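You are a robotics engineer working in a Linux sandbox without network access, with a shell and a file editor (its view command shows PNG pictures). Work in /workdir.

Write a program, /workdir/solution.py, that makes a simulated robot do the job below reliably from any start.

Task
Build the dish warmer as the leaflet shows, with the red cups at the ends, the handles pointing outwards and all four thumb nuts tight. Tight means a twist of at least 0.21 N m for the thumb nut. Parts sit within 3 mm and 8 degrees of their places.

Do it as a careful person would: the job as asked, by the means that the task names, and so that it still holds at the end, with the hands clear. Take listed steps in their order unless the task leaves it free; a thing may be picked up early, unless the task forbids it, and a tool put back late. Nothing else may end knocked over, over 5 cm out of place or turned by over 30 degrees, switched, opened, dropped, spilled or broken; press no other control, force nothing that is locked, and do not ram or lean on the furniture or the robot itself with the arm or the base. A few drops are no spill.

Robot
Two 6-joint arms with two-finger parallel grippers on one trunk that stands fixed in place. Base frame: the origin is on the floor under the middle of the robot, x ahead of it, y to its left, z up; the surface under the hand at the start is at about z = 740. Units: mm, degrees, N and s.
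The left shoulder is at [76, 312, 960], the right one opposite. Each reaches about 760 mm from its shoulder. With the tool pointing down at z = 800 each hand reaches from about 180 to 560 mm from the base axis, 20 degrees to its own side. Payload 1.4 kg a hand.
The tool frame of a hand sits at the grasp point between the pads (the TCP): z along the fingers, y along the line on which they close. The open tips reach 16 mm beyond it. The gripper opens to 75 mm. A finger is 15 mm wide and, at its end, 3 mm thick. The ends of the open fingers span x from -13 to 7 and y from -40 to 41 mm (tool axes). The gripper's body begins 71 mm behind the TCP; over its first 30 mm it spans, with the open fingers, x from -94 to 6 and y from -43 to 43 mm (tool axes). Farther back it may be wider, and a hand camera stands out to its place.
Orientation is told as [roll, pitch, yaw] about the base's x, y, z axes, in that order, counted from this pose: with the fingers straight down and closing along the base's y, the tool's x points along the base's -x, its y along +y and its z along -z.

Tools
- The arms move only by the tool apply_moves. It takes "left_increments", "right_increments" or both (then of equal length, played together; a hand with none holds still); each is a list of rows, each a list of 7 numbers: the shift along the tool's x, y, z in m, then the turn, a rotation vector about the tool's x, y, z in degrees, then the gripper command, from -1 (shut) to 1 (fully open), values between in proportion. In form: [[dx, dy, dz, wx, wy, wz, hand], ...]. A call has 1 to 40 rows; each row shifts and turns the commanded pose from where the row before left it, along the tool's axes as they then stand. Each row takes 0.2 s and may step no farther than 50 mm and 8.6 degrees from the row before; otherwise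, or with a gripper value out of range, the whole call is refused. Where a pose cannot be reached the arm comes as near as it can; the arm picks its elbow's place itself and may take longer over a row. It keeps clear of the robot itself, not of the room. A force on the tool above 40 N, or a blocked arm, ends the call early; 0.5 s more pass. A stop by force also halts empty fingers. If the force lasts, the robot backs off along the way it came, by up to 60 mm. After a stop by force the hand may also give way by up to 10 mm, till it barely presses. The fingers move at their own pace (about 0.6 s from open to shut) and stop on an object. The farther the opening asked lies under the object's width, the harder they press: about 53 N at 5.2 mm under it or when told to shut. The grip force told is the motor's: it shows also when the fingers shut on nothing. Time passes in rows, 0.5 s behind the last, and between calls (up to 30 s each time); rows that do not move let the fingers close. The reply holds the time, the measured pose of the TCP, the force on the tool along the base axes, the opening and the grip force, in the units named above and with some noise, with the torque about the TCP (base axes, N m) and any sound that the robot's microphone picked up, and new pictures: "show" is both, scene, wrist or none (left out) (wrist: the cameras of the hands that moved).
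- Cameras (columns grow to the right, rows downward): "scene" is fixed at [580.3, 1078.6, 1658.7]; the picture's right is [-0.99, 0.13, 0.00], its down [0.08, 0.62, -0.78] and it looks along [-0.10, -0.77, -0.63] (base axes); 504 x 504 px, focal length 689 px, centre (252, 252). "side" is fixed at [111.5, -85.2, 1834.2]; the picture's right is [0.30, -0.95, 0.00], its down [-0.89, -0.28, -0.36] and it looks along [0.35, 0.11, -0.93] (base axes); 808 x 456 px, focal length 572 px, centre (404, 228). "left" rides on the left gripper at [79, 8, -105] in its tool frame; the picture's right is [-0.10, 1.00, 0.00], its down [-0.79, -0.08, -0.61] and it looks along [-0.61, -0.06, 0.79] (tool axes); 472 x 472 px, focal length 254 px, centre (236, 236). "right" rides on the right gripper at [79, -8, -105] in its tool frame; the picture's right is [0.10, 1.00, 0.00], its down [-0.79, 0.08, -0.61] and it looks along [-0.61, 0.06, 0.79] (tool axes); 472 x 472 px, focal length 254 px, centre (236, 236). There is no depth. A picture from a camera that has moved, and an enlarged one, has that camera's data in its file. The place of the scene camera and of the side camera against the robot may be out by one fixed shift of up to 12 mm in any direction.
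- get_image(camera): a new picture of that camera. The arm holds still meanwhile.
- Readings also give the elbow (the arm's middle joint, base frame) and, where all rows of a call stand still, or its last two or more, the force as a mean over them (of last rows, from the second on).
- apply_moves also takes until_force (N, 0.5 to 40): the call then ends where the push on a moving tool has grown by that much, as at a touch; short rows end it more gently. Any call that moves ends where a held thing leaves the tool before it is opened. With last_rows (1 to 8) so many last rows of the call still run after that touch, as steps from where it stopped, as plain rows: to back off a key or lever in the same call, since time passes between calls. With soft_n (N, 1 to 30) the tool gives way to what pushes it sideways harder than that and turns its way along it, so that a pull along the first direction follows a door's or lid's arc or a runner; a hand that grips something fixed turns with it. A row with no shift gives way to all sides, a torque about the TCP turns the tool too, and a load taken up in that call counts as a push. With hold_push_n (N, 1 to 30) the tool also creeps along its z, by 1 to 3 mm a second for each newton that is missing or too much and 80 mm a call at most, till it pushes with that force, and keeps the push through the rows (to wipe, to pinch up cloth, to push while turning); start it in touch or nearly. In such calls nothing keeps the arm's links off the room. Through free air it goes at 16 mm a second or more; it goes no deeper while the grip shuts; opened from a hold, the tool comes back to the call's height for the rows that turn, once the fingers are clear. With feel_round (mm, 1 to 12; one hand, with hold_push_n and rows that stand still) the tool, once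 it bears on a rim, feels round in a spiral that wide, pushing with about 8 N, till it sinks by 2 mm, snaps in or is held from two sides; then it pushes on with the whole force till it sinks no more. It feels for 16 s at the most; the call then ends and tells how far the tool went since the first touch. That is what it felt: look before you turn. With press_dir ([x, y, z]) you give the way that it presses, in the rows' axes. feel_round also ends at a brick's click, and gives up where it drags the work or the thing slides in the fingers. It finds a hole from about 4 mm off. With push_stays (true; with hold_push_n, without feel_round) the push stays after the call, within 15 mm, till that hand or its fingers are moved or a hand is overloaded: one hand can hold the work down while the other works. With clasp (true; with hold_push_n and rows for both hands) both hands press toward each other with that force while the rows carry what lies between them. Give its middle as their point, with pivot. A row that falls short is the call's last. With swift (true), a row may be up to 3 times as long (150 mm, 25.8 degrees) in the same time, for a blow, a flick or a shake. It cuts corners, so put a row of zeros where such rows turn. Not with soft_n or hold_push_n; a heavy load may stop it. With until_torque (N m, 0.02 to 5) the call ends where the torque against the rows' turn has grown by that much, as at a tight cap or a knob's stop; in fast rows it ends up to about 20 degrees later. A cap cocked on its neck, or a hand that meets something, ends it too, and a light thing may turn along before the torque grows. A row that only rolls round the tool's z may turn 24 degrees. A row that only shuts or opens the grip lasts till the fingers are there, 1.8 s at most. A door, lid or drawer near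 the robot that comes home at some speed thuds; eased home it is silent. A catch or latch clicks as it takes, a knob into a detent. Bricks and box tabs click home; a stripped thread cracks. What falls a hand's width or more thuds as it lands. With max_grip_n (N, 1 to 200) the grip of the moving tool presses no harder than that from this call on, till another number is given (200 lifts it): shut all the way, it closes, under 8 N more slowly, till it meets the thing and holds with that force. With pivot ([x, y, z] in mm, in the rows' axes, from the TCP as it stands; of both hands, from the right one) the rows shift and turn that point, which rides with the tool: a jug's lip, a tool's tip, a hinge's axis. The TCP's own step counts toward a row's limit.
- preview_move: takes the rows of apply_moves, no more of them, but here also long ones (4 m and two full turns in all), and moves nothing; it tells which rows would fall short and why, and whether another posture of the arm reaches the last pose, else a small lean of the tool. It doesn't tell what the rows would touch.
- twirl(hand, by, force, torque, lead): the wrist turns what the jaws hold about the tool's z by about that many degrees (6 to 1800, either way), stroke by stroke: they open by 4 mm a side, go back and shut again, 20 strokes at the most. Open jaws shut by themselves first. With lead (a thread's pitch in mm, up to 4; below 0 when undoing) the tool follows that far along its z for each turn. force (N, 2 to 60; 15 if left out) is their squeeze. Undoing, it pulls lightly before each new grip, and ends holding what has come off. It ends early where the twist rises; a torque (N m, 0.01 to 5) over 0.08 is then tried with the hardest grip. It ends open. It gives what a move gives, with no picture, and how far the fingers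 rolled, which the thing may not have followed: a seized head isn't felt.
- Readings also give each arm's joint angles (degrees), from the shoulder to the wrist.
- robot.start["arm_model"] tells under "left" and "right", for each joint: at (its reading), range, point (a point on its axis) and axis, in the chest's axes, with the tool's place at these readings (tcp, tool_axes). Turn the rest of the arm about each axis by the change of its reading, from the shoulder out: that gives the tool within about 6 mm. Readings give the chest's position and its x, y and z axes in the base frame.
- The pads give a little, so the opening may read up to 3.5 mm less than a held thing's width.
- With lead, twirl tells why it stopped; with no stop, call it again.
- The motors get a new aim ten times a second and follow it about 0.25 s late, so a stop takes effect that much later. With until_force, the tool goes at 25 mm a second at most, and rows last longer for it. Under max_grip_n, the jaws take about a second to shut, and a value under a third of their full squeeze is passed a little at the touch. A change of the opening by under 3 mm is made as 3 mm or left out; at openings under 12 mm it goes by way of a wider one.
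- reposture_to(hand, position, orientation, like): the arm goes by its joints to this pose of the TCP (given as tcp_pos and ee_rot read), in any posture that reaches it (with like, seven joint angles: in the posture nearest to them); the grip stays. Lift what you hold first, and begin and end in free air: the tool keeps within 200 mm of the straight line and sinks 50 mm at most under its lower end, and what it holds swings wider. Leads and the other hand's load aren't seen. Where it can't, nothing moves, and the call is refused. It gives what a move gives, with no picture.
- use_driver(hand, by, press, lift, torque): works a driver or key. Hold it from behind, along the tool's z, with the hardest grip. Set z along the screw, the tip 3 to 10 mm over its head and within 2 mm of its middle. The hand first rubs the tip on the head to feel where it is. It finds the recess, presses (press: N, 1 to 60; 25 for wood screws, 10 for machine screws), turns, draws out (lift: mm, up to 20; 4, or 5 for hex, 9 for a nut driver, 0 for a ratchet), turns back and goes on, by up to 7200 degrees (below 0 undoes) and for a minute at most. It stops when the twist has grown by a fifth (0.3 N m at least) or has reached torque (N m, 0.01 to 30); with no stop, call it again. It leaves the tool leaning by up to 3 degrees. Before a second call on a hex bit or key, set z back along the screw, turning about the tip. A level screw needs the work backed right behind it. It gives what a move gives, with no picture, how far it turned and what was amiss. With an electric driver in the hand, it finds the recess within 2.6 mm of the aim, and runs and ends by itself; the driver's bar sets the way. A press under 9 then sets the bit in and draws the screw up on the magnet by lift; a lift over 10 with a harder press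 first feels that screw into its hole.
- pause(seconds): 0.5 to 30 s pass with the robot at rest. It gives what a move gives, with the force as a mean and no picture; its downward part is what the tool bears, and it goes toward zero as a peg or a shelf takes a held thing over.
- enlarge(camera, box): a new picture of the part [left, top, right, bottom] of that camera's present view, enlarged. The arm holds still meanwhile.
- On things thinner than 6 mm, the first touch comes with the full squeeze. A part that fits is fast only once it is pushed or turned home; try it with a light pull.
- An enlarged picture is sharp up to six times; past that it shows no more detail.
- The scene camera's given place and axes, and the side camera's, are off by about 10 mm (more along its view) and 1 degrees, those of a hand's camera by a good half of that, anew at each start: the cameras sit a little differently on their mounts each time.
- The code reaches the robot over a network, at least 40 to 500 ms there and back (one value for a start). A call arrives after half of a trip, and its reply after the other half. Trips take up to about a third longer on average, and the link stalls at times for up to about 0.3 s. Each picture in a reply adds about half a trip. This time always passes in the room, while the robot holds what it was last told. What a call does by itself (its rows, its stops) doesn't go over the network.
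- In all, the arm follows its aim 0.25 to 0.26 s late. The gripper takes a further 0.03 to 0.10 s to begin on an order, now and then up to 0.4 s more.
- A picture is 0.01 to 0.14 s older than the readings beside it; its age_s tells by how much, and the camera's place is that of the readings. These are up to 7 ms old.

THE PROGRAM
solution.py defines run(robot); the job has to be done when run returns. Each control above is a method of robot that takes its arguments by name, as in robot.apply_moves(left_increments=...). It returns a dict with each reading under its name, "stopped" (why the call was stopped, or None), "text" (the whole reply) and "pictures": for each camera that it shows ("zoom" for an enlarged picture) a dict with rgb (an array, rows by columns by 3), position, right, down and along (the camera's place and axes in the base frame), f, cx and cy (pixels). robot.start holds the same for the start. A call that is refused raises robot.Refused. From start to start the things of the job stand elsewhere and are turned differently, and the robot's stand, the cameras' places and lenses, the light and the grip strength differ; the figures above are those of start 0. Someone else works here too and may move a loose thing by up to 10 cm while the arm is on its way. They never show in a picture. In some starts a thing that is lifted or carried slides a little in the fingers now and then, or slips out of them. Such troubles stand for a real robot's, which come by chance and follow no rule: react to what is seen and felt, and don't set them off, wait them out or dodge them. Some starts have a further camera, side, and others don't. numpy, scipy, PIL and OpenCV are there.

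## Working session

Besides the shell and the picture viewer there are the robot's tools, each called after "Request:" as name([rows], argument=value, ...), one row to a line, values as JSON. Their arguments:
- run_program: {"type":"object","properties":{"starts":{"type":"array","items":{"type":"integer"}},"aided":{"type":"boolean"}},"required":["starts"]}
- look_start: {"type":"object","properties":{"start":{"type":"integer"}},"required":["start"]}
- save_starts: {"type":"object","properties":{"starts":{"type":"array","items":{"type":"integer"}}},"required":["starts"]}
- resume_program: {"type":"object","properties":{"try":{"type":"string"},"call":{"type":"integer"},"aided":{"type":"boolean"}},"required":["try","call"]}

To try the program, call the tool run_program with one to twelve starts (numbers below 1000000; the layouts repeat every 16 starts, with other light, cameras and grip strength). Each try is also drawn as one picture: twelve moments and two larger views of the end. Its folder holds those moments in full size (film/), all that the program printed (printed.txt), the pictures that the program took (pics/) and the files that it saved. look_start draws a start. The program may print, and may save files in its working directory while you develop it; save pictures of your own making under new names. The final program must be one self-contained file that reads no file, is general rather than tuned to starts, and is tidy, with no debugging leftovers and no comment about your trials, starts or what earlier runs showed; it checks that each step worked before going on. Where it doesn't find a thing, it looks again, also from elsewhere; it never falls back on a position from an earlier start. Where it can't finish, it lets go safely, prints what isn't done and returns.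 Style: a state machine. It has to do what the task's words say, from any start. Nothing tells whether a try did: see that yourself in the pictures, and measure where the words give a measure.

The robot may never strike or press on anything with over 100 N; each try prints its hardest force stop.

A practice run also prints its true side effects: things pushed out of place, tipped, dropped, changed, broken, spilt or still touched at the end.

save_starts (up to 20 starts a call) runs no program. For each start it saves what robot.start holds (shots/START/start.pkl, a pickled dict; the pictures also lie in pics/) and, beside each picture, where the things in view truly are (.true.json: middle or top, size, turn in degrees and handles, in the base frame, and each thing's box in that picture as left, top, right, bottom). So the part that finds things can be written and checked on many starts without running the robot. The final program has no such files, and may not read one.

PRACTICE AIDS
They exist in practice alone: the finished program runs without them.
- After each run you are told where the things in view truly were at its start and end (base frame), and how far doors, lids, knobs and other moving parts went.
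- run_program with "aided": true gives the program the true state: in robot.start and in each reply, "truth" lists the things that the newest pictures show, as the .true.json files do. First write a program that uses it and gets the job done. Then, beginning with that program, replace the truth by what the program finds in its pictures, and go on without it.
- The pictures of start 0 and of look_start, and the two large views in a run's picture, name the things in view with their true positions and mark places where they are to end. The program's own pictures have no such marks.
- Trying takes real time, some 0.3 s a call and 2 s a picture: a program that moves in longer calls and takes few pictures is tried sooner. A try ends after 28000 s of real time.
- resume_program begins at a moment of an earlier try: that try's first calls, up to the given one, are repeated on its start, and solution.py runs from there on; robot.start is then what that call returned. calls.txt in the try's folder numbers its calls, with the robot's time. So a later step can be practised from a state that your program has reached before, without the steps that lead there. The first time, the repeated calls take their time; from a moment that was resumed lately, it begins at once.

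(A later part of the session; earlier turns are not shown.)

```bash
cd /workdir; cat dev/src/10_math.py dev/src/20_shape.py dev/src/25_parts.py dev/src/27_hand.py
```

```text
"""Builds the dish warmer of the leaflet with two arms.

Units are mm and degrees, and a pose is a 4 x 4 matrix in the robot's base frame. The file goes
from geometry over vision, arm control and planning to the job itself, which is a state machine.
"""
import itertools
from contextlib import suppress
from copy import copy
from dataclasses import dataclass, replace
from enum import Enum, auto
from functools import cached_property, lru_cache

import cv2
import numpy as np
from scipy.optimize import least_squares
from scipy.spatial import ConvexHull
from scipy.spatial.transform import Rotation

# ---------------------------------------------------------------- poses

X, Y, Z = np.eye(3)
RAD = np.pi / 180
TABLE = 740.0
HANDS = ("left", "right")
DOWN = np.diag([-1.0, 1.0, -1.0])


def unit(v):
    return v / np.maximum(np.linalg.norm(v, axis=-1, keepdims=True), 1e-9)


def rot(vector):
    """Rotation matrices of rotation vectors."""
    matrices = Rotation.from_rotvec(np.reshape(vector, (-1, 3)) * RAD).as_matrix()
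    return matrices.reshape(np.shape(vector) + (3,))


def rotvec(matrix):
    return Rotation.from_matrix(matrix).as_rotvec() / RAD


def pose(position=(0, 0, 0), rotation=np.eye(3)):
    """One pose, or a stack of them."""
    position, rotation = np.asarray(position, float), np.asarray(rotation, float)
    out = np.zeros(np.broadcast_shapes(position.shape[:-1], rotation.shape[:-2]) + (4, 4))
    out[..., :3, :3], out[..., :3, 3], out[..., 3, 3] = rotation, position, 1
    return out


def spin(angle, axis=Z):
    return pose(rotation=rot(np.multiply.outer(angle, axis)))


def inv(frame):
    return np.linalg.inv(frame)


def place(frame, points):
    """Points given in a frame (or a stack of frames), in that frame's parent."""
    return np.asarray(points, float) @ np.swapaxes(frame[..., :3, :3], -1, -2) + (
        frame[..., None, :3, 3] if np.ndim(points) > 1 else frame[..., :3, 3])


def nudged(frame, step):
    """The frame shifted by step[:3] and turned about its own origin by step[3:]."""
    return pose(frame[:3, 3] + step[..., :3], rot(step[..., 3:]) @ frame[:3, :3])


def shifted(frame, shift):
    return pose(frame[..., :3, 3] + shift, frame[..., :3, :3])


def gap(frame, other):
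    """The step that nudges the frame onto the other one."""
    turn = rotvec(other[..., :3, :3] @ np.swapaxes(frame[..., :3, :3], -1, -2))
    return np.concatenate([other[..., :3, 3] - frame[..., :3, 3], turn], -1)


def close(frame, other, distance, degrees):
    step = gap(frame, other)
    return np.linalg.norm(step[:3]) < distance and np.linalg.norm(step[3:]) < degrees


def angle(a, b):
    return np.degrees(np.arccos(np.clip(np.sum(unit(a) * unit(b), -1), -1, 1)))


def swing(a, b):
    """The shortest rotation vector that turns direction a onto direction b."""
    return unit(np.cross(a, b)) * angle(a, b)


def heading(frame):
    return np.degrees(np.arctan2(frame[1, 0], frame[0, 0]))


def wrap(degrees):
    return (degrees + 180) % 360 - 180


def spread(across, up, tilt, turn):
    """Covariance of a pose from its standard deviations."""
    return np.diag(np.square([across, across, up, tilt, tilt, turn], dtype=float))


# ---------------------------------------------------------------- shapes

PLANES = 14
NOTHING = np.zeros((0, PLANES, 4))


def hull(points):
    """The convex solid round the points, as rows [n, d] with n.x + d <= 0 inside."""
    planes = np.unique(ConvexHull(points).equations.round(5) + 0.0, axis=0)
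    return np.resize(planes, (PLANES, 4))


def corners(low, high):
    return np.array(list(itertools.product(*zip(low, high))), float)


def disc(radius, z, count=12):
    turn = np.arange(count) * 2 * np.pi / count
    return np.c_[radius * np.cos(turn), radius * np.sin(turn), np.full(count, z)]


def clearance(points, radii, solids, enough, floor=TABLE):
    """How far each ball stays from the solids and the table, counted up to enough."""
    radii = np.broadcast_to(radii, points.shape[:-1])
    out = np.minimum(points[..., 2] - radii - floor, enough).ravel()
    balls = np.c_[points.reshape(-1, 3), radii.ravel()].astype(np.float32)
    box = np.c_[corners(balls[:, :3].min(0), balls[:, :3].max(0)), np.ones(8)]
    apart = (solids @ box.T > enough + radii.max()).all(2).any(1)
    for solid in solids[~apart].astype(np.float32):
        near, close, far = np.arange(len(balls)), balls, -np.inf
        for plane in solid[np.argsort(-solid[:, :3] @ balls[0, :3] - solid[:, 3])]:
            far = np.maximum(far, close @ np.append(plane[:3], np.float32(-1)) + plane[3])
            keep = far < enough
            near, close, far = near[keep], close[keep], far[keep]
            if not len(near):
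                break
        out[near] = np.minimum(out[near], far)
    return out.reshape(radii.shape)


def hidden(points, eye, solids, shrink=0.0):
    """Whether a solid stands between the eye and each of the points."""
    if not len(solids) or not len(points):
        return np.zeros(len(points), bool)
    ends = solids @ np.c_[np.vstack([eye, corners(points.min(0), points.max(0))]), np.ones(9)].T
    planes = solids[~(ends > 0).all(2).any(1)].reshape(-1, 4)
    if not len(planes):
        return np.zeros(len(points), bool)
    at_point = (points @ planes[:, :3].T + planes[:, 3] + shrink).reshape(len(points), -1, PLANES)
    slope = (planes[:, :3] @ eye + planes[:, 3] + shrink).reshape(-1, PLANES) - at_point
    cut = -at_point / np.where(slope == 0, 1e-9, slope)
    enter = np.where(slope < 0, cut, 0).max(-1)
    leave = np.where(slope >= 0, cut, 1).min(-1)
    return ((leave - enter) * np.linalg.norm(eye - points, axis=1)[:, None] > 1.5).any(-1)


class Shape:
    """A rigid thing: the edges that a camera sees of it and the convex solids that it fills."""

    def __init__(self, pitch, tolerance=0.1):
        self.pitch, self.tolerance = pitch, tolerance
        self.grazing = 0.12               # the sine of the flattest angle under which a face shows
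        self.edges = np.zeros((0, 15))    # point, tangent, both faces, bevel, shading, weight
        self.flanks = np.zeros((0, 6))    # point on an upright axis, radius, its slope, weight
        self.solids = NOTHING
        self.skin = np.zeros((0, 3))      # the corners of the solids
        self.core = np.zeros((0, 3))      # points well inside them

    def _stations(self, length):
        count = max(1, round(length / self.pitch))
        return (np.arange(count) + 0.5) / count

    def edge(self, points, tangent, face, other, bevel=0.0, shading=0, weight=1.0):
        """Shading is 1 where the first face looks brighter than the other, -1 where darker."""
        columns = [np.broadcast_to(v, points.shape) for v in (points, tangent, face, other)]
        rest = np.tile([bevel, shading, weight], (len(points), 1))
        self.edges = np.vstack([self.edges, np.hstack(columns + [rest])])

    def line(self, start, end, face, other, **looks):
        start, way = np.array(start, float), np.subtract(end, start)
        self.edge(start + np.outer(self._stations(np.linalg.norm(way)), way), unit(way),
                  face, other, **looks)

    def circle(self, centre, radius, face, other, **looks):
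        """The faces are given by their outward and upward parts."""
        out = disc(1, 0, max(12, len(self._stations(2 * np.pi * radius))))
        self.edge(centre + radius * out, np.cross(Z, out), unit(face[0] * out + face[1] * Z),
                  unit(other[0] * out + other[1] * Z), **looks)

    def flank(self, foot, radius, top, top_radius, weight=1.0):
        """The smooth side of an upright cone or cylinder."""
        height = top - foot[2]
        self.flanks = np.vstack([self.flanks] + [
            [*(foot + s * height * Z), radius + s * (top_radius - radius),
             (top_radius - radius) / height, weight] for s in self._stations(height)])

    def solid(self, points):
        self.solids = np.concatenate([self.solids, hull(points)[None]])
        self.skin = np.vstack([self.skin, points])
        middle = np.mean(points, 0)
        self.core = np.vstack([self.core, middle, middle + 0.75 * (points - middle)])

    def drum(self, centre, radius, low, high, top_radius=None):
        self.solid(np.vstack([disc(radius, low), disc(top_radius or radius, high)]) + centre)

    def bar(self, low, high, bevel, along=(0, 1, 2), **looks):
        """A box, with its edges along the given axes."""
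        self.solid(corners(low, high))
        for axis in along:
            b, c = (axis + 1) % 3, (axis + 2) % 3
            for sb, sc in itertools.product((-1, 1), repeat=2):
                start = np.array(low, float)
                start[b], start[c] = (high if sb > 0 else low)[b], (high if sc > 0 else low)[c]
                end = start.copy()
                start[axis], end[axis] = low[axis] + bevel, high[axis] - bevel
                self.line(start, end, sb * np.eye(3)[b], sc * np.eye(3)[c], bevel=bevel, **looks)

    def carrying(self, things):
        """This shape, in sight of which the things stand upright where their frames say."""
        shape = copy(self)
        for thing in things:
            edges, flanks = thing.kind.shape.edges.copy(), thing.kind.shape.flanks.copy()
            edges[:, :12] = edges[:, :12] @ np.kron(np.eye(4), thing.frame[:3, :3].T)
            edges[:, :3] += thing.frame[:3, 3]
            flanks[:, :3] += thing.frame[:3, 3]
            shape.edges, shape.flanks = np.vstack([shape.edges, edges]), np.vstack([shape.flanks, flanks])
            shape.solids = np.concatenate([shape.solids, thing.solids])
        return shape

    @cached_property
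    def patches(self):
        """Points on the surface, a little way in from its edges, and their normals."""
        point, a, b = self.edges[:, :3], self.edges[:, 6:9], self.edges[:, 9:12]
        inset, cosine = 1.6 + self.edges[:, 12:13], np.sum(a * b, 1, keepdims=True)
        crease = cosine[:, 0] < 0.9
        out = disc(1, 0)
        flank = self.flanks[:, None, :3] + self.flanks[:, None, 3:4] * out
        return (np.vstack([(point + inset * unit(cosine * a - b))[crease],
                           (point + inset * unit(cosine * b - a))[crease], *flank]),
                np.vstack([a[crease], b[crease], np.tile(out, (len(flank), 1))]))

    def solids_at(self, frame):
        return self.solids @ inv(frame)

    def outline(self, frame, eye):
        """Points, tangents, brighter sides and weights (0 if turned away) of all the edges."""
        eye = place(inv(frame), eye)
        point, tangent, a, b = (self.edges[:, k:k + 3] for k in range(0, 12, 3))
        bevel, shading, weight = self.edges[:, 12:13], self.edges[:, 13:14], self.edges[:, 14]
        core = point - bevel * (a + b)
        sight = unit(eye - core)
        fa, fb = np.sum(a * sight, 1), np.sum(b * sight, 1)
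        crease = (fa > 0) & (fb > 0)
        normal = unit(np.where(crease[:, None], a + b, abs(fb)[:, None] * a + abs(fa)[:, None] * b))
        point = core + bevel * normal
        side = np.cross(tangent, sight)
        first = np.where(fa > 0, np.sum(side * (np.sum(a * b, 1)[:, None] * a - b), 1),
                         np.sum(side * b, 1))
        bright = shading * np.sign(first)[:, None] * side
        weight = weight * (np.maximum(fa, fb) > self.grazing) * np.where(
            crease, (np.minimum(fa, fb) > 0.06) / (1 + bevel[:, 0] ** 2), 1)

        centre, radius, slope = self.flanks[:, :3], self.flanks[:, 3], self.flanks[:, 4]
        away = eye - centre
        cosine = (radius + slope * away[:, 2]) / np.maximum(np.hypot(away[:, 0], away[:, 1]), 1e-6)
        turn = np.arctan2(away[:, 1], away[:, 0]) + np.outer([1, -1], np.arccos(cosine.clip(-1, 1)))
        out = np.stack([np.cos(turn), np.sin(turn), 0 * turn], -1)
        point = np.vstack([point, *(centre + radius[:, None] * out)])
        tangent = np.vstack([tangent, *unit(slope[:, None] * out + Z)])
        bright = np.vstack([bright, *(0 * out)])
        length = np.minimum(1, 2 * np.hypot(*unit(away)[:, :2].T))
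        weight = np.r_[weight, np.tile(self.flanks[:, 5] * length * (abs(cosine) < 0.95), 2)]
        rotation = frame[:3, :3].T
        return place(frame, point), tangent @ rotation, bright @ rotation, weight


# ---------------------------------------------------------------- the parts

ORIGIN = np.zeros(3)
UP, UNDER, OUT, IN = (0, 1), (0, -1), (1, 0), (-1, 0)
PLATE, ROD_TOP = 14.4, 105.0
RODS = np.array([[x, y, 0.0] for x in (-145, 145) for y in (45, -45)])
RINGS = np.array([[x, 12, 0.0] for x in (-90, -30, 30, 90)])
PEG = np.array([0, -44, 0.0])


def base_shape():
    """The origin lies on the table under the plate's middle, and x runs along the plate."""
    shape = Shape(3.0, 0.25)
    shape.solid(corners((-165, -65, 0), (165, 65, PLATE)))
    for s in (-1, 1):
        shape.line((-162, 65 * s, PLATE), (162, 65 * s, PLATE), Z, s * Y, bevel=3.0)
        shape.line((165 * s, -62, PLATE), (165 * s, 62, PLATE), Z, s * X, bevel=3.0)
    for ring, (radius, wall) in itertools.product(RINGS, ((24.2, IN), (27.7, OUT))):
        shape.circle(ring + (PLATE + 4) * Z, radius, UP, wall, shading=1)
        shape.circle(ring + PLATE * Z, radius, UNDER, wall, shading=1, weight=0.6)
    for rod in RODS:
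        shape.flank(rod + (PLATE + 2) * Z, 3.95, ROD_TOP - 3, 3.95, weight=0.7)
        shape.circle(rod + ROD_TOP * Z, 3.0, UP, (1, 1), weight=0.5)
        shape.drum(rod, 4.1, PLATE, ROD_TOP)
    shape.flank(PEG + PLATE * Z, 3.95, PLATE + 13, 3.95)
    shape.drum(PEG, 4.1, PLATE, PLATE + 14)
    return shape


def round_shape(radius, height, holes=(0.0, 0.0)):
    """A drum about its middle, with holes in its top and bottom."""
    shape = Shape(2.0)
    shape.grazing = min(shape.grazing, 2 / height)
    for hole, z, face in zip(holes, (height / 2, -height / 2), (UP, UNDER)):
        shape.circle(z * Z, radius, face, OUT)
        if hole:
            shape.circle(z * Z, hole, face, face)
    shape.flank(-height / 2 * Z, radius, height / 2, radius)
    shape.drum(ORIGIN, radius, -height / 2, height / 2)
    return shape


def nut_shape():
    """A fluted disc on a boss; the origin lies at half its height."""
    shape = Shape(1.5)
    shape.circle(7 * Z, 13.3, UP, OUT)
    shape.circle(7 * Z, 4.1, UP, UP, weight=2)
    shape.circle(-2.1 * Z, 13.3, UNDER, OUT, weight=0.7)
    shape.circle(-7 * Z, 7.9, UNDER, OUT)
    shape.circle(-7 * Z, 4.1, UNDER, UNDER)
    shape.flank(-1 * Z, 13.8, 6, 13.8, weight=0.5)
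    shape.drum(ORIGIN, 13.8, -2.1, 7)
    shape.drum(ORIGIN, 7.9, -7, -2.1)
    return shape


def snuffer_shape():
    """The origin lies where the straight foot goes over into the cone."""
    shape = Shape(1.5)
    shape.circle(-12 * Z, 12.0, UNDER, OUT)
    shape.circle(-12 * Z, 4.5, UNDER, UNDER)
    profile = [(-12, 12.0), (0, 12.0), (18, 4.0), (23, 5.5)]
    for (low, radius), (high, top_radius) in zip(profile, profile[1:]):
        shape.flank(low * Z, radius, high, top_radius)
    shape.circle(23 * Z, 5.5, (0.4, 1), (1, -0.3))
    shape.drum(ORIGIN, 12.0, -12, 0)
    shape.drum(ORIGIN, 12.0, 0, 25, 4.0)
    return shape


def grid_shape():
    """Its ends count for more than its long bars, which look the same all along."""
    shape = Shape(1.5)
    for rod, s in itertools.product(RODS, (-1, 1)):
        shape.circle(rod + 6 * s * Z, 4.75, (0, s), (0, s))
    shape.pitch = 3.0
    for x in (-145, 145):
        shape.bar((x - 11, -60, -6), (x + 11, 60, 6), 0.0)
    shape.pitch = 12.0
    for y in (-56, -19, 19, 56):
        shape.bar((-134, y - 4, -6), (134, y + 4, 6), 0.6, along=[0])
    return shape


def handle_shape():
    """The origin lies in the middle of the bar with the holes, and x points to the grip."""
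    shape = Shape(3.0)
    shape.bar((-11, -60, -5), (11, 60, 5), 0.0)
    shape.bar((36.5, -40, -5), (52, 40, 11), 3.0)
    for s in (-1, 1):
        shape.bar((11, 32 * s - 5, -5), (36.5, 32 * s + 5, 5), 0.6, along=[0])
        shape.circle(45 * s * Y + 5 * Z, 4.75, UP, UP)
        shape.circle(45 * s * Y - 5 * Z, 4.75, UNDER, UNDER)
    return shape


def board_shape(length, pegs):
    """One of the boards that the parts are laid out on; the origin lies in its top."""
    shape = Shape(5.0)
    shape.solid(corners((-95, -length / 2, -8), (95, length / 2, 0)))
    for s in (-1, 1):
        shape.line((95 * s, -length / 2, 0), (95 * s, length / 2, 0), Z, s * X, shading=1)
        shape.line((-95, s * length / 2, 0), (95, s * length / 2, 0), Z, s * Y, shading=1)
    for peg in np.array(pegs, float):
        shape.flank(peg, 3.5, 10, 3.5, weight=2)
        shape.drum(peg, 4.5, 0, 12)
    return shape


def finger_outline(opening):
    """The dark outline of both fingers as the hand's camera sees it, in the tool's frame."""
    shape = Shape(1.5)
    back = [(6.2, 3.1, 13.4), (6.2, 7.5, -11.6), (6.3, 11.6, -21.6), (6.3, 18.0, -36.5)]
    face = [(-9.0, 0.1, 11.4), (-22.0, 0.4, -2.8), (-30.0, 1.0, -11.8)]
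    tip = [(7.3, 0.6, 14.1), (7.3, 2.5, 14.1)]
    for s in (-1, 1):
        for line, outside, count in ((back, s * Y, 1), (face, -s * Y, 1), (tip, Z, 6)):
            points = (np.array(line) + opening / 2 * Y) * [1, s, 1]
            for start, end in zip(points, points[1:]):
                shape.line(start, end, outside, (X - Z + outside) / 3, shading=1, weight=count)
    return shape


# A finger at some places along the tool's z: how far it reaches to -x, and how thick it is.
FINGER = np.array([(-71.0, -94.0, 15.0), (-47.0, -64.0, 23.0), (-11.6, -30.0, 7.5), (16.0, -6.0, 2.7)])
FINGER_BACK = 6.3


def hand_screens(opening):
    """The solids of a hand that block the sight of its own camera, in the tool's frame."""
    pieces = [corners((-100, -55, -200), (8, 55, -64))]
    for s, k in itertools.product((-1, 1), range(3)):
        pieces.append([(x, s * (opening / 2 + y), z + 0.8) for z, far, thick in FINGER[k:k + 2]
                       for x, y in ((FINGER_BACK + 0.8, -0.8), (FINGER_BACK + 0.8, thick + 0.8),
                                    (far - 0.8, -0.8), (far - 0.8, 3))])
    return np.array([hull(piece) for piece in pieces])


@lru_cache(maxsize=None)
def hand_balls():
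    """Balls that make up the shut hand, its camera and its wrist: [x, y, z, radius, finger]."""
    balls = [(79, 0, -105, 26, 0), (40, 0, -122, 16, 0), (-44, 0, -125, 48, 0), (-44, 0, -170, 66, 0)]
    balls += [(x, y, -85, 14, 0) for x in np.linspace(-83, -5, 5) for y in np.linspace(-34, 34, 4)]
    balls += [(-83, y, -60, 13, 0) for y in (-25, 0, 25)]
    for z in (14.6, 11, 7, 2, -4, -11, -19, -28, -38, -49, -61):
        far, thick = (np.interp(z, FINGER[:, 0], FINGER[:, k]) for k in (1, 2))
        radius = thick / 2
        count = int((FINGER_BACK - far) / max(5, 1.5 * radius)) + 1
        balls += [(x, s * radius, z, radius, s) for s in (-1, 1)
                  for x in np.linspace(far + radius, FINGER_BACK - radius, count)]
    return np.array(balls)


def hand_clearance(tools, opening, solids, enough):
    """How far the hand stays from everything at each of its poses."""
    balls = hand_balls()
    apart = np.reshape(opening, (-1, 1)) / 2 * tools[:, :3, 1]
    points = place(tools, balls[:, :3]) + balls[:, 4:] * apart[:, None]
    return clearance(points, balls[:, 3], solids, enough).min(-1)
```

```bash
cd /workdir; cat dev/src/30_view.py dev/src/33_kinds.py dev/src/35_find.py
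```

```text
# ---------------------------------------------------------------- fitting shapes to pictures

RANDOM = np.random.default_rng(0)

# The range of each colour in log(red / green), log(blue / green) and log(green).
COLOURS = {
    "red": ((0.42, -0.52, 0), (3, 0.2, 6)),
    "blue": ((-0.9, -0.05, 0), (0.12, 3, 6)),
    "green": ((-0.9, -0.6, 0), (0.0, -0.12, 6)),
    "white": ((-0.12, -0.31, 4.6), (0.16, 0.1, 6)),
    "black": ((-0.05, -0.36, 0), (0.26, 0.1, 4.75)),
    "brass": ((-0.1, -5, 0), (0.8, -0.82, 6)),
    "brown": ((0.46, -0.8, 0), (0.9, -0.3, 6)),
    "pale": ((0.03, -0.52, 4.4), (0.29, -0.25, 6)),
}


class View:
    """A picture, the pose of its camera and the solids known to block its sight."""

    def __init__(self, picture, camera, screens=NOTHING):
        self.rgb = np.ascontiguousarray(picture["rgb"], np.uint8)
        self.size = np.array(self.rgb.shape[1::-1])
        self.f, self.centre = picture["f"], np.array([picture["cx"], picture["cy"]]) - 0.5
        self.camera, self.screens = camera, screens
        self.suggestions, self._fields = {}, {}

    @cached_property
    def tone(self):
        return cv2.GaussianBlur(16 * np.sqrt(self.rgb.astype(np.float32) + 4), (0, 0), 0.8)

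    @cached_property
    def halved(self):
        cx, cy = (self.centre + 0.5) / 2
        small = cv2.resize(self.rgb, None, fx=0.5, fy=0.5, interpolation=cv2.INTER_AREA)
        return View(dict(rgb=small, f=self.f / 2, cx=cx, cy=cy), self.camera, self.screens)

    @cached_property
    def hues(self):
        logs = np.log(cv2.GaussianBlur(self.rgb, (0, 0), 0.8).astype(np.float32) + 4)
        return cv2.transform(logs, np.array([[1.0, -1, 0], [0, -1, 1], [0, 1, 0]]))

    def coloured(self, colour):
        return cv2.inRange(self.hues, *COLOURS[colour])

    @property
    def eye(self):
        return self.camera[:3, 3]

    def project(self, points):
        local = (points - self.eye) @ self.camera[:3, :3]
        return self.centre + self.f * local[..., :2] / np.maximum(local[..., 2:], 1)

    def ray(self, pixels):
        local = np.insert((pixels - self.centre) / self.f, 2, 1.0, axis=-1)
        return local @ self.camera[:3, :3].T

    def on_level(self, pixels, z):
        ray = self.ray(pixels)
        return self.eye + ray * (z - self.eye[2]) / np.minimum(ray[..., 2:], -1e-3)

    def inside(self, pixels, margin=3):
        return ((pixels >= margin) & (pixels < self.size - margin)).all(-1)

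    def field(self, blur):
        """The direction of the sharp edges near each pixel, as a doubled angle."""
        if not self._fields:
            gx, gy = (cv2.Sobel(self.tone, -1, k, 1 - k) / 8 for k in (1, 0))
            xx, xy, yy = (np.einsum("ijk,ijk->ij", a, b) for a, b in ((gx, gx), (gx, gy), (gy, gy)))
            strength = np.sqrt(xx + yy)
            sharp = np.maximum(strength - cv2.GaussianBlur(strength, (0, 0), 2.5), 0)
            scale = sharp ** 2 / (sharp ** 2 + 1.5 ** 2) / (xx + yy + 1e-3)
            self._fields[0] = np.dstack([(xx - yy) * scale, 2 * xy * scale])
        if blur not in self._fields:
            self._fields[blur] = cv2.GaussianBlur(self._fields[0], (0, 0), blur) * max(1, blur / 1.3)
        return self._fields[blur]


def sample(image, pixels):
    return cv2.remap(image, np.ascontiguousarray(pixels, np.float32), None, cv2.INTER_LINEAR)


class Trace:
    """The edges of a shape where a view should show them, and how they move with its pose."""

    def __init__(self, view, shape, frame, screens=NOTHING, most=None):
        points, tangents, bright, weight = shape.outline(frame, view.eye)
        keep = np.flatnonzero((weight > 0) & view.inside(view.project(points)))
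        framed = weight[keep].sum() / max(weight.sum(), 1)
        if most and len(keep) > most:
            keep = keep[np.linspace(0, len(keep) - 1, most).astype(int)]
        if len(shape.solids) > 1:
            keep = keep[~hidden(points[keep], view.eye, shape.solids_at(frame), 1.3)]
        bare = max(len(keep), 1)
        keep = keep[~hidden(points[keep], view.eye, np.concatenate([view.screens, screens]))]
        self.seen = framed * len(keep) / bare
        self.view, self.keep, self.points, self.weight = view, keep, points[keep], weight[keep]
        self.pixels = view.project(self.points)
        axes = view.camera[:3, :3].T
        depth = (self.points - view.eye) @ axes[2]
        slant = (self.pixels - view.centre) / view.f
        shift = (axes[:2] - slant[..., None] * axes[2]) * (view.f / depth)[:, None, None]
        lever = (self.points - frame[:3, 3])[:, None]
        self.motion = np.concatenate([shift, np.cross(lever, shift) * RAD], -1)
        self.along = unit(np.einsum("nij,nj->ni", shift, tangents[keep]))
        self.normal = self.along[:, ::-1] * [1, -1]
        self.across = np.einsum("ni,nij->nj", self.normal, self.motion)
        self.shading = np.sign(np.einsum("nj,nj->n", self.across[:, :3], bright[keep]))
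        nx, ny = self.normal.T
        self.doubled = np.c_[nx * nx - ny * ny, 2 * nx * ny] * self.weight[:, None]

    def match(self, steps, blur):
        """How well the picture's edges agree with the trace after each of the steps."""
        moved = self.pixels + (steps @ self.motion.reshape(-1, 6).T).reshape(len(steps), -1, 2)
        found = sample(self.view.field(blur), moved)
        return found.reshape(len(steps), -1) @ self.doubled.ravel() / self.weight.sum()

    def peaks(self, reach):
        """Offsets along the normals, and strengths, of the edges within reach of the trace."""
        offsets = np.arange(-reach - 1, reach + 1.1, 0.5)
        line = self.pixels[:, None] + offsets[:, None] * self.normal[:, None]
        tone = sum(sample(self.view.tone, line + k * self.along[:, None]) for k in (-1.5, 0, 1.5))
        slope = (tone[:, 2:] - tone[:, :-2]) / 3
        size = np.linalg.norm(slope, axis=2)
        before, here, after = size[:, :-2], size[:, 1:-1], size[:, 2:]
        peak = (here >= before) & (here > after)
        peak &= slope[:, 1:-1].sum(2) * self.shading[:, None] >= 0
        fine = 0.25 * (before - after) / np.minimum(before - 2 * here + after, -1e-6)
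        strength = peak * here ** 2 / (here ** 2 + 4.0 ** 2)
        return offsets[2:-2] + fine.clip(-0.25, 0.25), strength


@dataclass
class Fit:
    frame: np.ndarray
    information: np.ndarray    # what the pictures alone tell about the pose
    support: float             # share of the visible edges that were found
    seen: float                # share of the edges that were visible
    evidence: float = 0.0      # how many edge points were found
    vagueness: float = 0.0     # by what share the thing's size may be out

    @property
    def merit(self):
        return self.support * min(1, 0.5 + self.seen)


def search(view, shape, frame, doubt, screens):
    """Tries many poses within the doubt, ever closer round the best ones."""
    trace = Trace(view, shape, frame, screens, most=130)
    if len(trace.keep) < 8:
        return frame
    root = np.linalg.cholesky(doubt)
    stretch = trace.across @ root
    sizes, ways = np.linalg.eigh(stretch.T @ stretch / len(stretch))
    sizes, ways = np.sqrt(np.maximum(sizes, 1e-6)), root @ ways
    blurs = [b for b in (8, 5, 3, 2, 1.3) if b <= max(2, sizes.max() / 2)]
    count = int(np.clip(30 * np.prod(np.maximum(1, sizes / blurs[0])), 400, 4000))
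    tries = RANDOM.normal(size=(count, 6)) * 1.2 * (sizes > 0.5)
    for blur in blurs:
        for _ in range(2):
            score = trace.match(tries @ ways.T, blur) - 0.004 * np.sum(tries ** 2, 1)
            best = tries[np.argsort(-score)[:25]]
            shake = RANDOM.normal(size=(250, 6)) * np.minimum(0.7 * blur / sizes, 0.5)
            tries = np.vstack([best, np.repeat(best, 10, 0) + shake * (sizes > 0.5)])
    return nudged(frame, ways @ best[0])


def fit(view, shape, guess, doubt, screens, frame):
    """Draws a shape from a start near the guess onto the edges of a view."""
    prior = np.linalg.inv(doubt)
    for reach, widths in ((6, (2.5, 1.8, 1.3, 1.0)), (3, (1.0, 0.8, 0.7, 0.7))):
        trace = Trace(view, shape, frame, screens, most=400)
        if len(trace.keep) < 6:
            return Fit(guess, np.zeros((6, 6)), 0.0, 0.0)
        play = shape.tolerance * view.f / np.median(np.linalg.norm(trace.points - view.eye, axis=1))
        offsets, strength = trace.peaks(reach + round(2 * play))
        step, pull = np.zeros(6), gap(frame, guess)
        for width in np.hypot(widths, play):
            miss = offsets - (trace.across @ step)[:, None]
            share = strength * np.exp(-0.5 * (miss / width) ** 2)
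            total = share.sum(1)
            trust = trace.weight * total / (total + 0.15) / (1 + width ** 2)
            target = (share * miss).sum(1) / (total + 1e-9)
            information = trace.across.T @ (trace.across * trust[:, None])
            step += np.linalg.solve(information + prior,
                                    trace.across.T @ (trust * target) + prior @ (pull - step))
        frame = nudged(frame, step)
    found = (strength * np.exp(-0.5 * miss ** 2 / (1.1 ** 2 + play ** 2))).max(1)
    evidence = found @ trace.weight
    return Fit(frame, information, evidence / trace.weight.sum(), trace.seen, evidence,
               0.15 / np.linalg.norm(np.ptp(trace.points, axis=0) + 1))


def best_fit(view, shape, guess, doubt, screens=NOTHING, searches=2):
    """The best of a fit that starts at the guess and of some that search round it first."""
    starts = [guess] + [search(view, shape, guess, doubt, screens) for _ in range(searches)]
    if searches and view.f > 2 * np.linalg.norm(guess[:3, 3] - view.eye):
        starts.append(best_fit(view.halved, shape, guess, doubt, screens, searches).frame)
    fits = [fit(view, shape, guess, doubt, screens, start) for start in starts]
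    return max(fits, key=lambda fitted: fitted.merit)


def about(eye, frame, slack):
    """The doubt about where a camera sees a thing, from the doubt about the camera's pose."""
    lever = np.eye(6)
    lever[:3, 3:] = np.cross(np.eye(3), frame[:3, 3] - eye).T * RAD
    return lever @ slack @ lever.T


def blur_of(fitted, eye, slack):
    """The doubt left by a fit: that of its edges, of the camera's pose and of the thing's size."""
    sight = np.r_[fitted.frame[:3, 3] - eye, 0, 0, 0] * fitted.vagueness
    return (2 * np.linalg.inv(fitted.information + 1e-4 * np.eye(6))
            + about(eye, fitted.frame, slack) + np.outer(sight, sight))


# ---------------------------------------------------------------- kinds of things and their seats

@dataclass
class Site:
    """Two opposite faces that the fingers can hold: their middle, normal, distance and height."""
    point: np.ndarray
    axis: np.ndarray
    width: float
    height: float


@dataclass(eq=False)
class Kind:
    name: str
    shape: Shape
    colour: str
    count: int
    rests: list                  # how it may rest: a tilt about its x, and headings worth trying
    lean: float                  # how far it may lean beyond that
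    sites: tuple = ()
    round: bool = False
    mirror: np.ndarray = None    # an axis about which half a turn changes nothing
    weight: float = 0.0
    stands: tuple = (0,)         # the tilts at which it may be set down

    def on_table(self, frame):
        return shifted(frame, (TABLE - place(frame, self.shape.skin)[:, 2].min()) * Z)

    def righted(self, frame):
        """The pose into which it rocks back if it is set down leaning."""
        if angle(frame[:3, 2], Z) < 45:
            frame = pose(frame[:3, 3], rot(swing(frame[:3, 2], Z)) @ frame[:3, :3])
        return self.on_table(frame)

    def resting(self):
        """Its resting poses over the origin of the table."""
        for tilt, headings in self.rests:
            yield from spin(np.array(headings, float)) @ self.on_table(spin(tilt, X))

    def alike(self, frame):
        """The poses in which it looks as in this one."""
        frames = frame[None]
        if self.round:
            frames = frame @ spin(np.degrees(np.arctan2(frame[2, 1], frame[2, 0])) + every(15))
        if self.mirror is not None:
            frames = np.concatenate([frames, frames @ spin(180, self.mirror)])
        return frames

    def nearest(self, goal, frame):
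        """Of the poses in which it looks as in the goal, the one least turned from the frame."""
        goals = [goal] if self.mirror is None else [goal, goal @ spin(180, self.mirror)]
        if self.round:
            goals = [pose(g[:3, 3], rot(swing(frame[:3, 2], g[:3, 2])) @ frame[:3, :3]) for g in goals]
        return min(goals, key=lambda g: np.linalg.norm(gap(frame, g)[3:]))


def every(step, end=360):
    return np.arange(0.0, end, step)


UPRIGHT = (0, [0])
BASE = Kind("base", base_shape(), "green", 1, [(0, every(6))], 0.5, weight=22.0, sites=[
    Site(rod + 86 * Z, axis, 8, 0) for rod in RODS for axis in disc(1, 0, 18)[:9]])
RED_CUP, BLUE_CUP = (
    Kind(colour + " cup", round_shape(23.5, 20, (20.6, 0)), colour, 2, [UPRIGHT], 8,
         [Site(ORIGIN, Y, 47, 20)], round=True) for colour in ("red", "blue"))
LIGHT = Kind("tea light", round_shape(19, 16), "white", 4, [UPRIGHT, (20, every(72))], 8,
             [Site(ORIGIN, Y, 38, 16)], round=True)
SNUFFER = Kind("snuffer", snuffer_shape(), "brass", 1, [UPRIGHT, (90, every(24))], 8,
               [Site(-6 * Z, Y, 24, 12)], round=True, stands=(0, 20, 90))
PILLAR = Kind("pillar", round_shape(10, 55, (4.5, 4.5)), "white", 4, [UPRIGHT, (90, every(15, 180))],
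              5, [Site(ORIGIN, Y, 20, 55), Site(ORIGIN, Z, 55, 0)], round=True, mirror=Y, stands=(0, 90))
GRID = Kind("grid", grid_shape(), "black", 1, [(0, every(4, 180))], 1, mirror=Z, weight=2.0, sites=[
    Site(np.array([x, y, 0]), X, 22, 12) for x in (-145, 145) for y in (-37.5, 0, 37.5)])
HANDLE = Kind("handle", handle_shape(), "brown", 2, [(0, every(9))], 4, [
    Site(ORIGIN, X, 22, 10), Site(np.array([44.2, 0, 3]), X, 15.5, 16),
    Site(np.array([24, 32, 0]), Y, 10, 10), Site(np.array([24, -32, 0]), Y, 10, 10)])
NUT = Kind("thumb nut", nut_shape(), "brass", 4, [UPRIGHT, (40, every(45))], 8,
           [Site(2.5 * Z, Y, 27.6, 9)], round=True)
BOARDS = [Kind("board", board_shape(length, pegs), "pale", 1, [(0, every(4, 33) - 16)], 0.5)
          for length, pegs in ((280, [(69, y, 0) for y in (-105, -35, 35, 105)]), (240, [(11, -96, 0)]))]
PARTS = [RED_CUP, BLUE_CUP, LIGHT, SNUFFER, PILLAR, GRID, HANDLE, NUT]


@dataclass(eq=False)
class Seat:
    """The place of a part on the base."""
    kind: Kind
    frame: np.ndarray
    entry: float         # how far over its seat the part first meets what takes it
    drop: float = 1.0    # how far over its seat it may be let go
    lean: float = 6.0    # how far it may lean till the nuts press it down
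    thread: float = 0.0  # how far it has to be screwed down

    def holds(self, thing, base):
        step = gap(self.kind.nearest(base.frame @ self.frame, thing.frame), thing.frame)
        return (np.linalg.norm(step[:2]) < 3 and -3 < step[2] < 3 + self.thread + self.lean / 12
                and np.linalg.norm(step[3:]) < self.lean)


def seats():
    """All the seats, in the order of the leaflet."""
    pillar_top = PLATE + 55
    grid_top, handle_top = pillar_top + 12, pillar_top + 22
    cups = zip((RED_CUP, BLUE_CUP, BLUE_CUP, RED_CUP), RINGS)
    return (
        [Seat(kind, pose(ring + (PLATE + 10) * Z), 4, 0) for kind, ring in cups]
        + [Seat(LIGHT, pose(ring + (PLATE + 20) * Z), 8, 1) for ring in RINGS]
        + [Seat(SNUFFER, pose(PEG + (PLATE + 12) * Z), 14, 2)]
        + [Seat(PILLAR, pose(rod + (PLATE + 27.5) * Z), ROD_TOP - PLATE, 2) for rod in RODS]
        + [Seat(GRID, pose((pillar_top + 6) * Z), ROD_TOP - pillar_top)]
        + [Seat(HANDLE, spin(turn) @ pose((145, 0, grid_top + 5)), ROD_TOP - grid_top, 2, lean=13)
           for turn in (0, 180)]
        + [Seat(NUT, pose(rod + (handle_top + 7) * Z), ROD_TOP - handle_top, 6, thread=8)
           for rod in RODS])


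# ---------------------------------------------------------------- finding things

SLACK = spread(0.7, 0.7, 0.2, 0.2)    # how well the pose of a calibrated camera is known
EXACT = spread(0.1, 0.1, 0.02, 0.02)

LEAFLET = hull(corners((750, -330, 0), (900, 330, 1000)))    # the room that it may take up


def lit_patches(shape, frame):
    """The patches of a shape that face the lamps, and their normals."""
    normals = shape.patches[1] @ frame[:3, :3].T
    return place(frame, shape.patches[0])[normals[:, 2] > 0.6], normals[normals[:, 2] > 0.6]


@dataclass(eq=False)
class Thing:
    kind: Kind
    frame: np.ndarray
    doubt: np.ndarray = None
    merit: float = 0.0

    @property
    def solids(self):
        return self.kind.shape.solids_at(self.frame)

    @property
    def skin(self):
        return place(self.frame, self.kind.shape.skin)

    def move(self, motion):
        turn = np.kron(np.eye(2), motion[:3, :3])
        self.frame, self.doubt = motion @ self.frame, turn @ self.doubt @ turn.T

    def fitted(self, view, screens, searches, more=0.0):
        doubt = self.doubt + about(view.eye, self.frame, SLACK) + more
        return best_fit(view, self.kind.shape, self.frame, doubt, screens, searches)

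    def sighted(self, view, screens, searches):
        """Fits the thing in a view; the support is cut down where the colour is wrong."""
        fitted = self.fitted(view, screens, searches)
        points, normals = lit_patches(self.kind.shape, fitted.frame)
        points = points[(np.sum(normals * unit(view.eye - points), 1) > 0.2)
                        & view.inside(view.project(points))]
        points = points[::len(points) // 60 + 1]
        points = points[~hidden(points, view.eye, np.concatenate([view.screens, screens]))]
        if len(points) > 5:
            share = sample(view.coloured(self.kind.colour), view.project(points)[None]).mean() / 255
            fitted.support *= min(1, 0.5 + share)
        return fitted

    def update(self, frame, blur):
        gain = self.doubt @ np.linalg.inv(self.doubt + blur)
        self.frame = nudged(self.frame, gain @ gap(self.frame, frame))
        self.doubt = self.doubt - gain @ self.doubt

    def weigh(self, views, screens=NOTHING):
        """Refines the pose in all the views that show it, and notes how well they bear it out."""
        sums = np.array([0.2, 0.5])
        for view in views:
            if view.inside(view.project(self.skin)).any():
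                fitted = self.sighted(view, screens, searches=1)
                if fitted.seen > 0.3:
                    sums += fitted.seen ** 2 * np.array([fitted.support, 1])
                    if fitted.support > 0.5:
                        self.update(fitted.frame, blur_of(fitted, view.eye, SLACK))
        self.merit = sums[0] / sums[1]

    def track(self, view, screens, drift, jump, least=0.48):
        """Follows the thing into a new view; it has drifted a little, or else it has jumped."""
        self.doubt = self.doubt + drift
        fitted = self.fitted(view, screens, 2)
        for more in (jump * spread(1, 1, 0, 0), jump):
            if fitted.support < 0.78:
                wider = self.fitted(view, screens, 3, more)
                if wider.merit > fitted.merit + 0.03 and wider.evidence > fitted.evidence:
                    fitted = wider
        log('    track', self.kind.name, 'sup %.2f seen %.2f' % (fitted.support, fitted.seen), gap(self.frame, fitted.frame), shot(view, self.kind, fitted.frame, screens))  #dev
        if fitted.support < least or fitted.seen < 0.04:
            return False
        step, blur = gap(self.frame, fitted.frame), blur_of(fitted, view.eye, EXACT)
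        if step @ np.linalg.solve(self.doubt + blur, step) > 20:
            self.doubt = self.doubt + jump
        self.update(fitted.frame, blur)
        self.merit = fitted.support
        return True

    def overlaps(self, other):
        """Whether the two would have to go through one another."""
        if np.linalg.norm(gap(self.frame, other.frame)[:3]) > 250:
            return False
        if (self.kind in BOARDS) != (other.kind in BOARDS):
            return False
        return any((clearance(place(a.frame, a.kind.shape.core), 0, b.solids, 0, -np.inf) < -2.5).any()
                   for a, b in ((self, other), (other, self)))


def solids_of(things):
    return np.concatenate([NOTHING] + [thing.solids for thing in things])


def scan(view, kind, level=0.0):
    """Resting poses at which the colours and edges of a view suggest a thing, the best first."""
    shape, found = kind.shape, []
    size = np.ptp(shape.skin, axis=0).max()
    stride = 2 if size < 100 else 3 if size < 200 else 4
    mask = cv2.erode(view.coloured(kind.colour), np.ones((2, 2)))
    rows, columns = np.nonzero(cv2.dilate(mask, np.ones((stride ** 2 + 1,) * 2))[::stride, ::stride])
    pixels = np.c_[columns, rows] * stride
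    for rest in shifted(np.array(list(kind.resting())), level * Z):
        tops = lit_patches(shape, rest)[0]
        mark = tops.mean(0) if kind in BOARDS else min(tops, key=lambda p: np.hypot(p[0], p[1]))
        spots = view.on_level(pixels, mark[2] + (4 if size < 200 else 0)) - mark
        spots = spots[(spots[:, 0] > 130) & (spots[:, 0] < 790) & (abs(spots[:, 1]) < 680)]
        cells = (spots[:, :2] // max(70, size / 2)) @ [1, 1000]
        for steps in (spots[cells == key] for key in np.unique(cells)):
            middle = steps.mean(0)
            trace = Trace(view, shape, shifted(rest, middle), most=70 if size < 200 else 120)
            if trace.seen > 0.25 and len(trace.keep) > 10:
                score = trace.match(np.c_[steps - middle, 0 * steps], stride) * min(1, 0.5 + trace.seen)
                for _ in range(2):
                    best = score.argmax()
                    found.append((score[best], shifted(rest, steps[best])))
                    score[np.linalg.norm(steps - steps[best], axis=1) < 25] = -1
    chosen = []
    for score, frame in sorted(found, key=lambda item: -item[0])[:300]:
        near = [other for other in chosen if np.linalg.norm(frame[:3, 3] - other[:3, 3]) < 22]
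        if score > 0.12 and len(near) < 3 and all(
                np.linalg.norm(gap(frame, other)[3:]) > 20 for other in near):
            chosen.append(frame)
    return chosen[:8 + 2 * kind.count]


def suggestions(view, kind, level):
    """The things of a kind that one view seems to show at about this height over the table."""
    if (kind, level) not in view.suggestions:
        view.suggestions[kind, level] = things = []
        for frame in scan(view, kind, level):
            thing = Thing(kind, frame, spread(4, 4, kind.lean, 5))
            fitted = thing.sighted(view, NOTHING, 0)
            if fitted.support > 0.52 and fitted.seen > 0.3:
                thing.update(fitted.frame, blur_of(fitted, view.eye, SLACK))
                things.append(replace(thing, merit=fitted.merit))
    return [replace(thing) for thing in view.suggestions[kind, level]]


def compatible(things, known):
    """The things of the greatest merit that can all be there together, the surest first."""
    clash = lru_cache(maxsize=None)(Thing.overlaps)

    def admitted(order):
        found = []
        for thing in order:
            fellows = sum(other.kind is thing.kind for other in [*known, *found])
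            if fellows < thing.kind.count and not any(clash(thing, other) for other in found):
                found.append(thing)
        return found

    ranked, best = sorted(things, key=lambda thing: -thing.merit), []
    for thing in ranked:
        best = max(best, admitted([thing, *best, *ranked]),
                   key=lambda found: sum(one.merit - 0.5 for one in found))
    return sorted(best, key=lambda thing: -thing.merit)


def identify(views, kinds, known, levels=(0.0,)):
    """The things of these kinds that the views show besides the known ones."""
    candidates = [thing for case in itertools.product(views, kinds, levels) for thing in suggestions(*case)]
    weighed, screens = [], solids_of(thing for thing in known if thing.kind not in BOARDS)
    for thing in sorted(candidates, key=lambda thing: -thing.merit):
        twins = [other for other in weighed if other.kind is thing.kind and other.overlaps(thing)]
        printed = thing.kind.round and (LEAFLET @ thing.frame[:, 3]).max() < 20
        if len(twins) < 3 and not printed and not any(thing.overlaps(other) for other in known):
            thing.weigh(views, screens)
            weighed.append(thing)
    return compatible([thing for thing in weighed if thing.merit > 0.52], known)
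```

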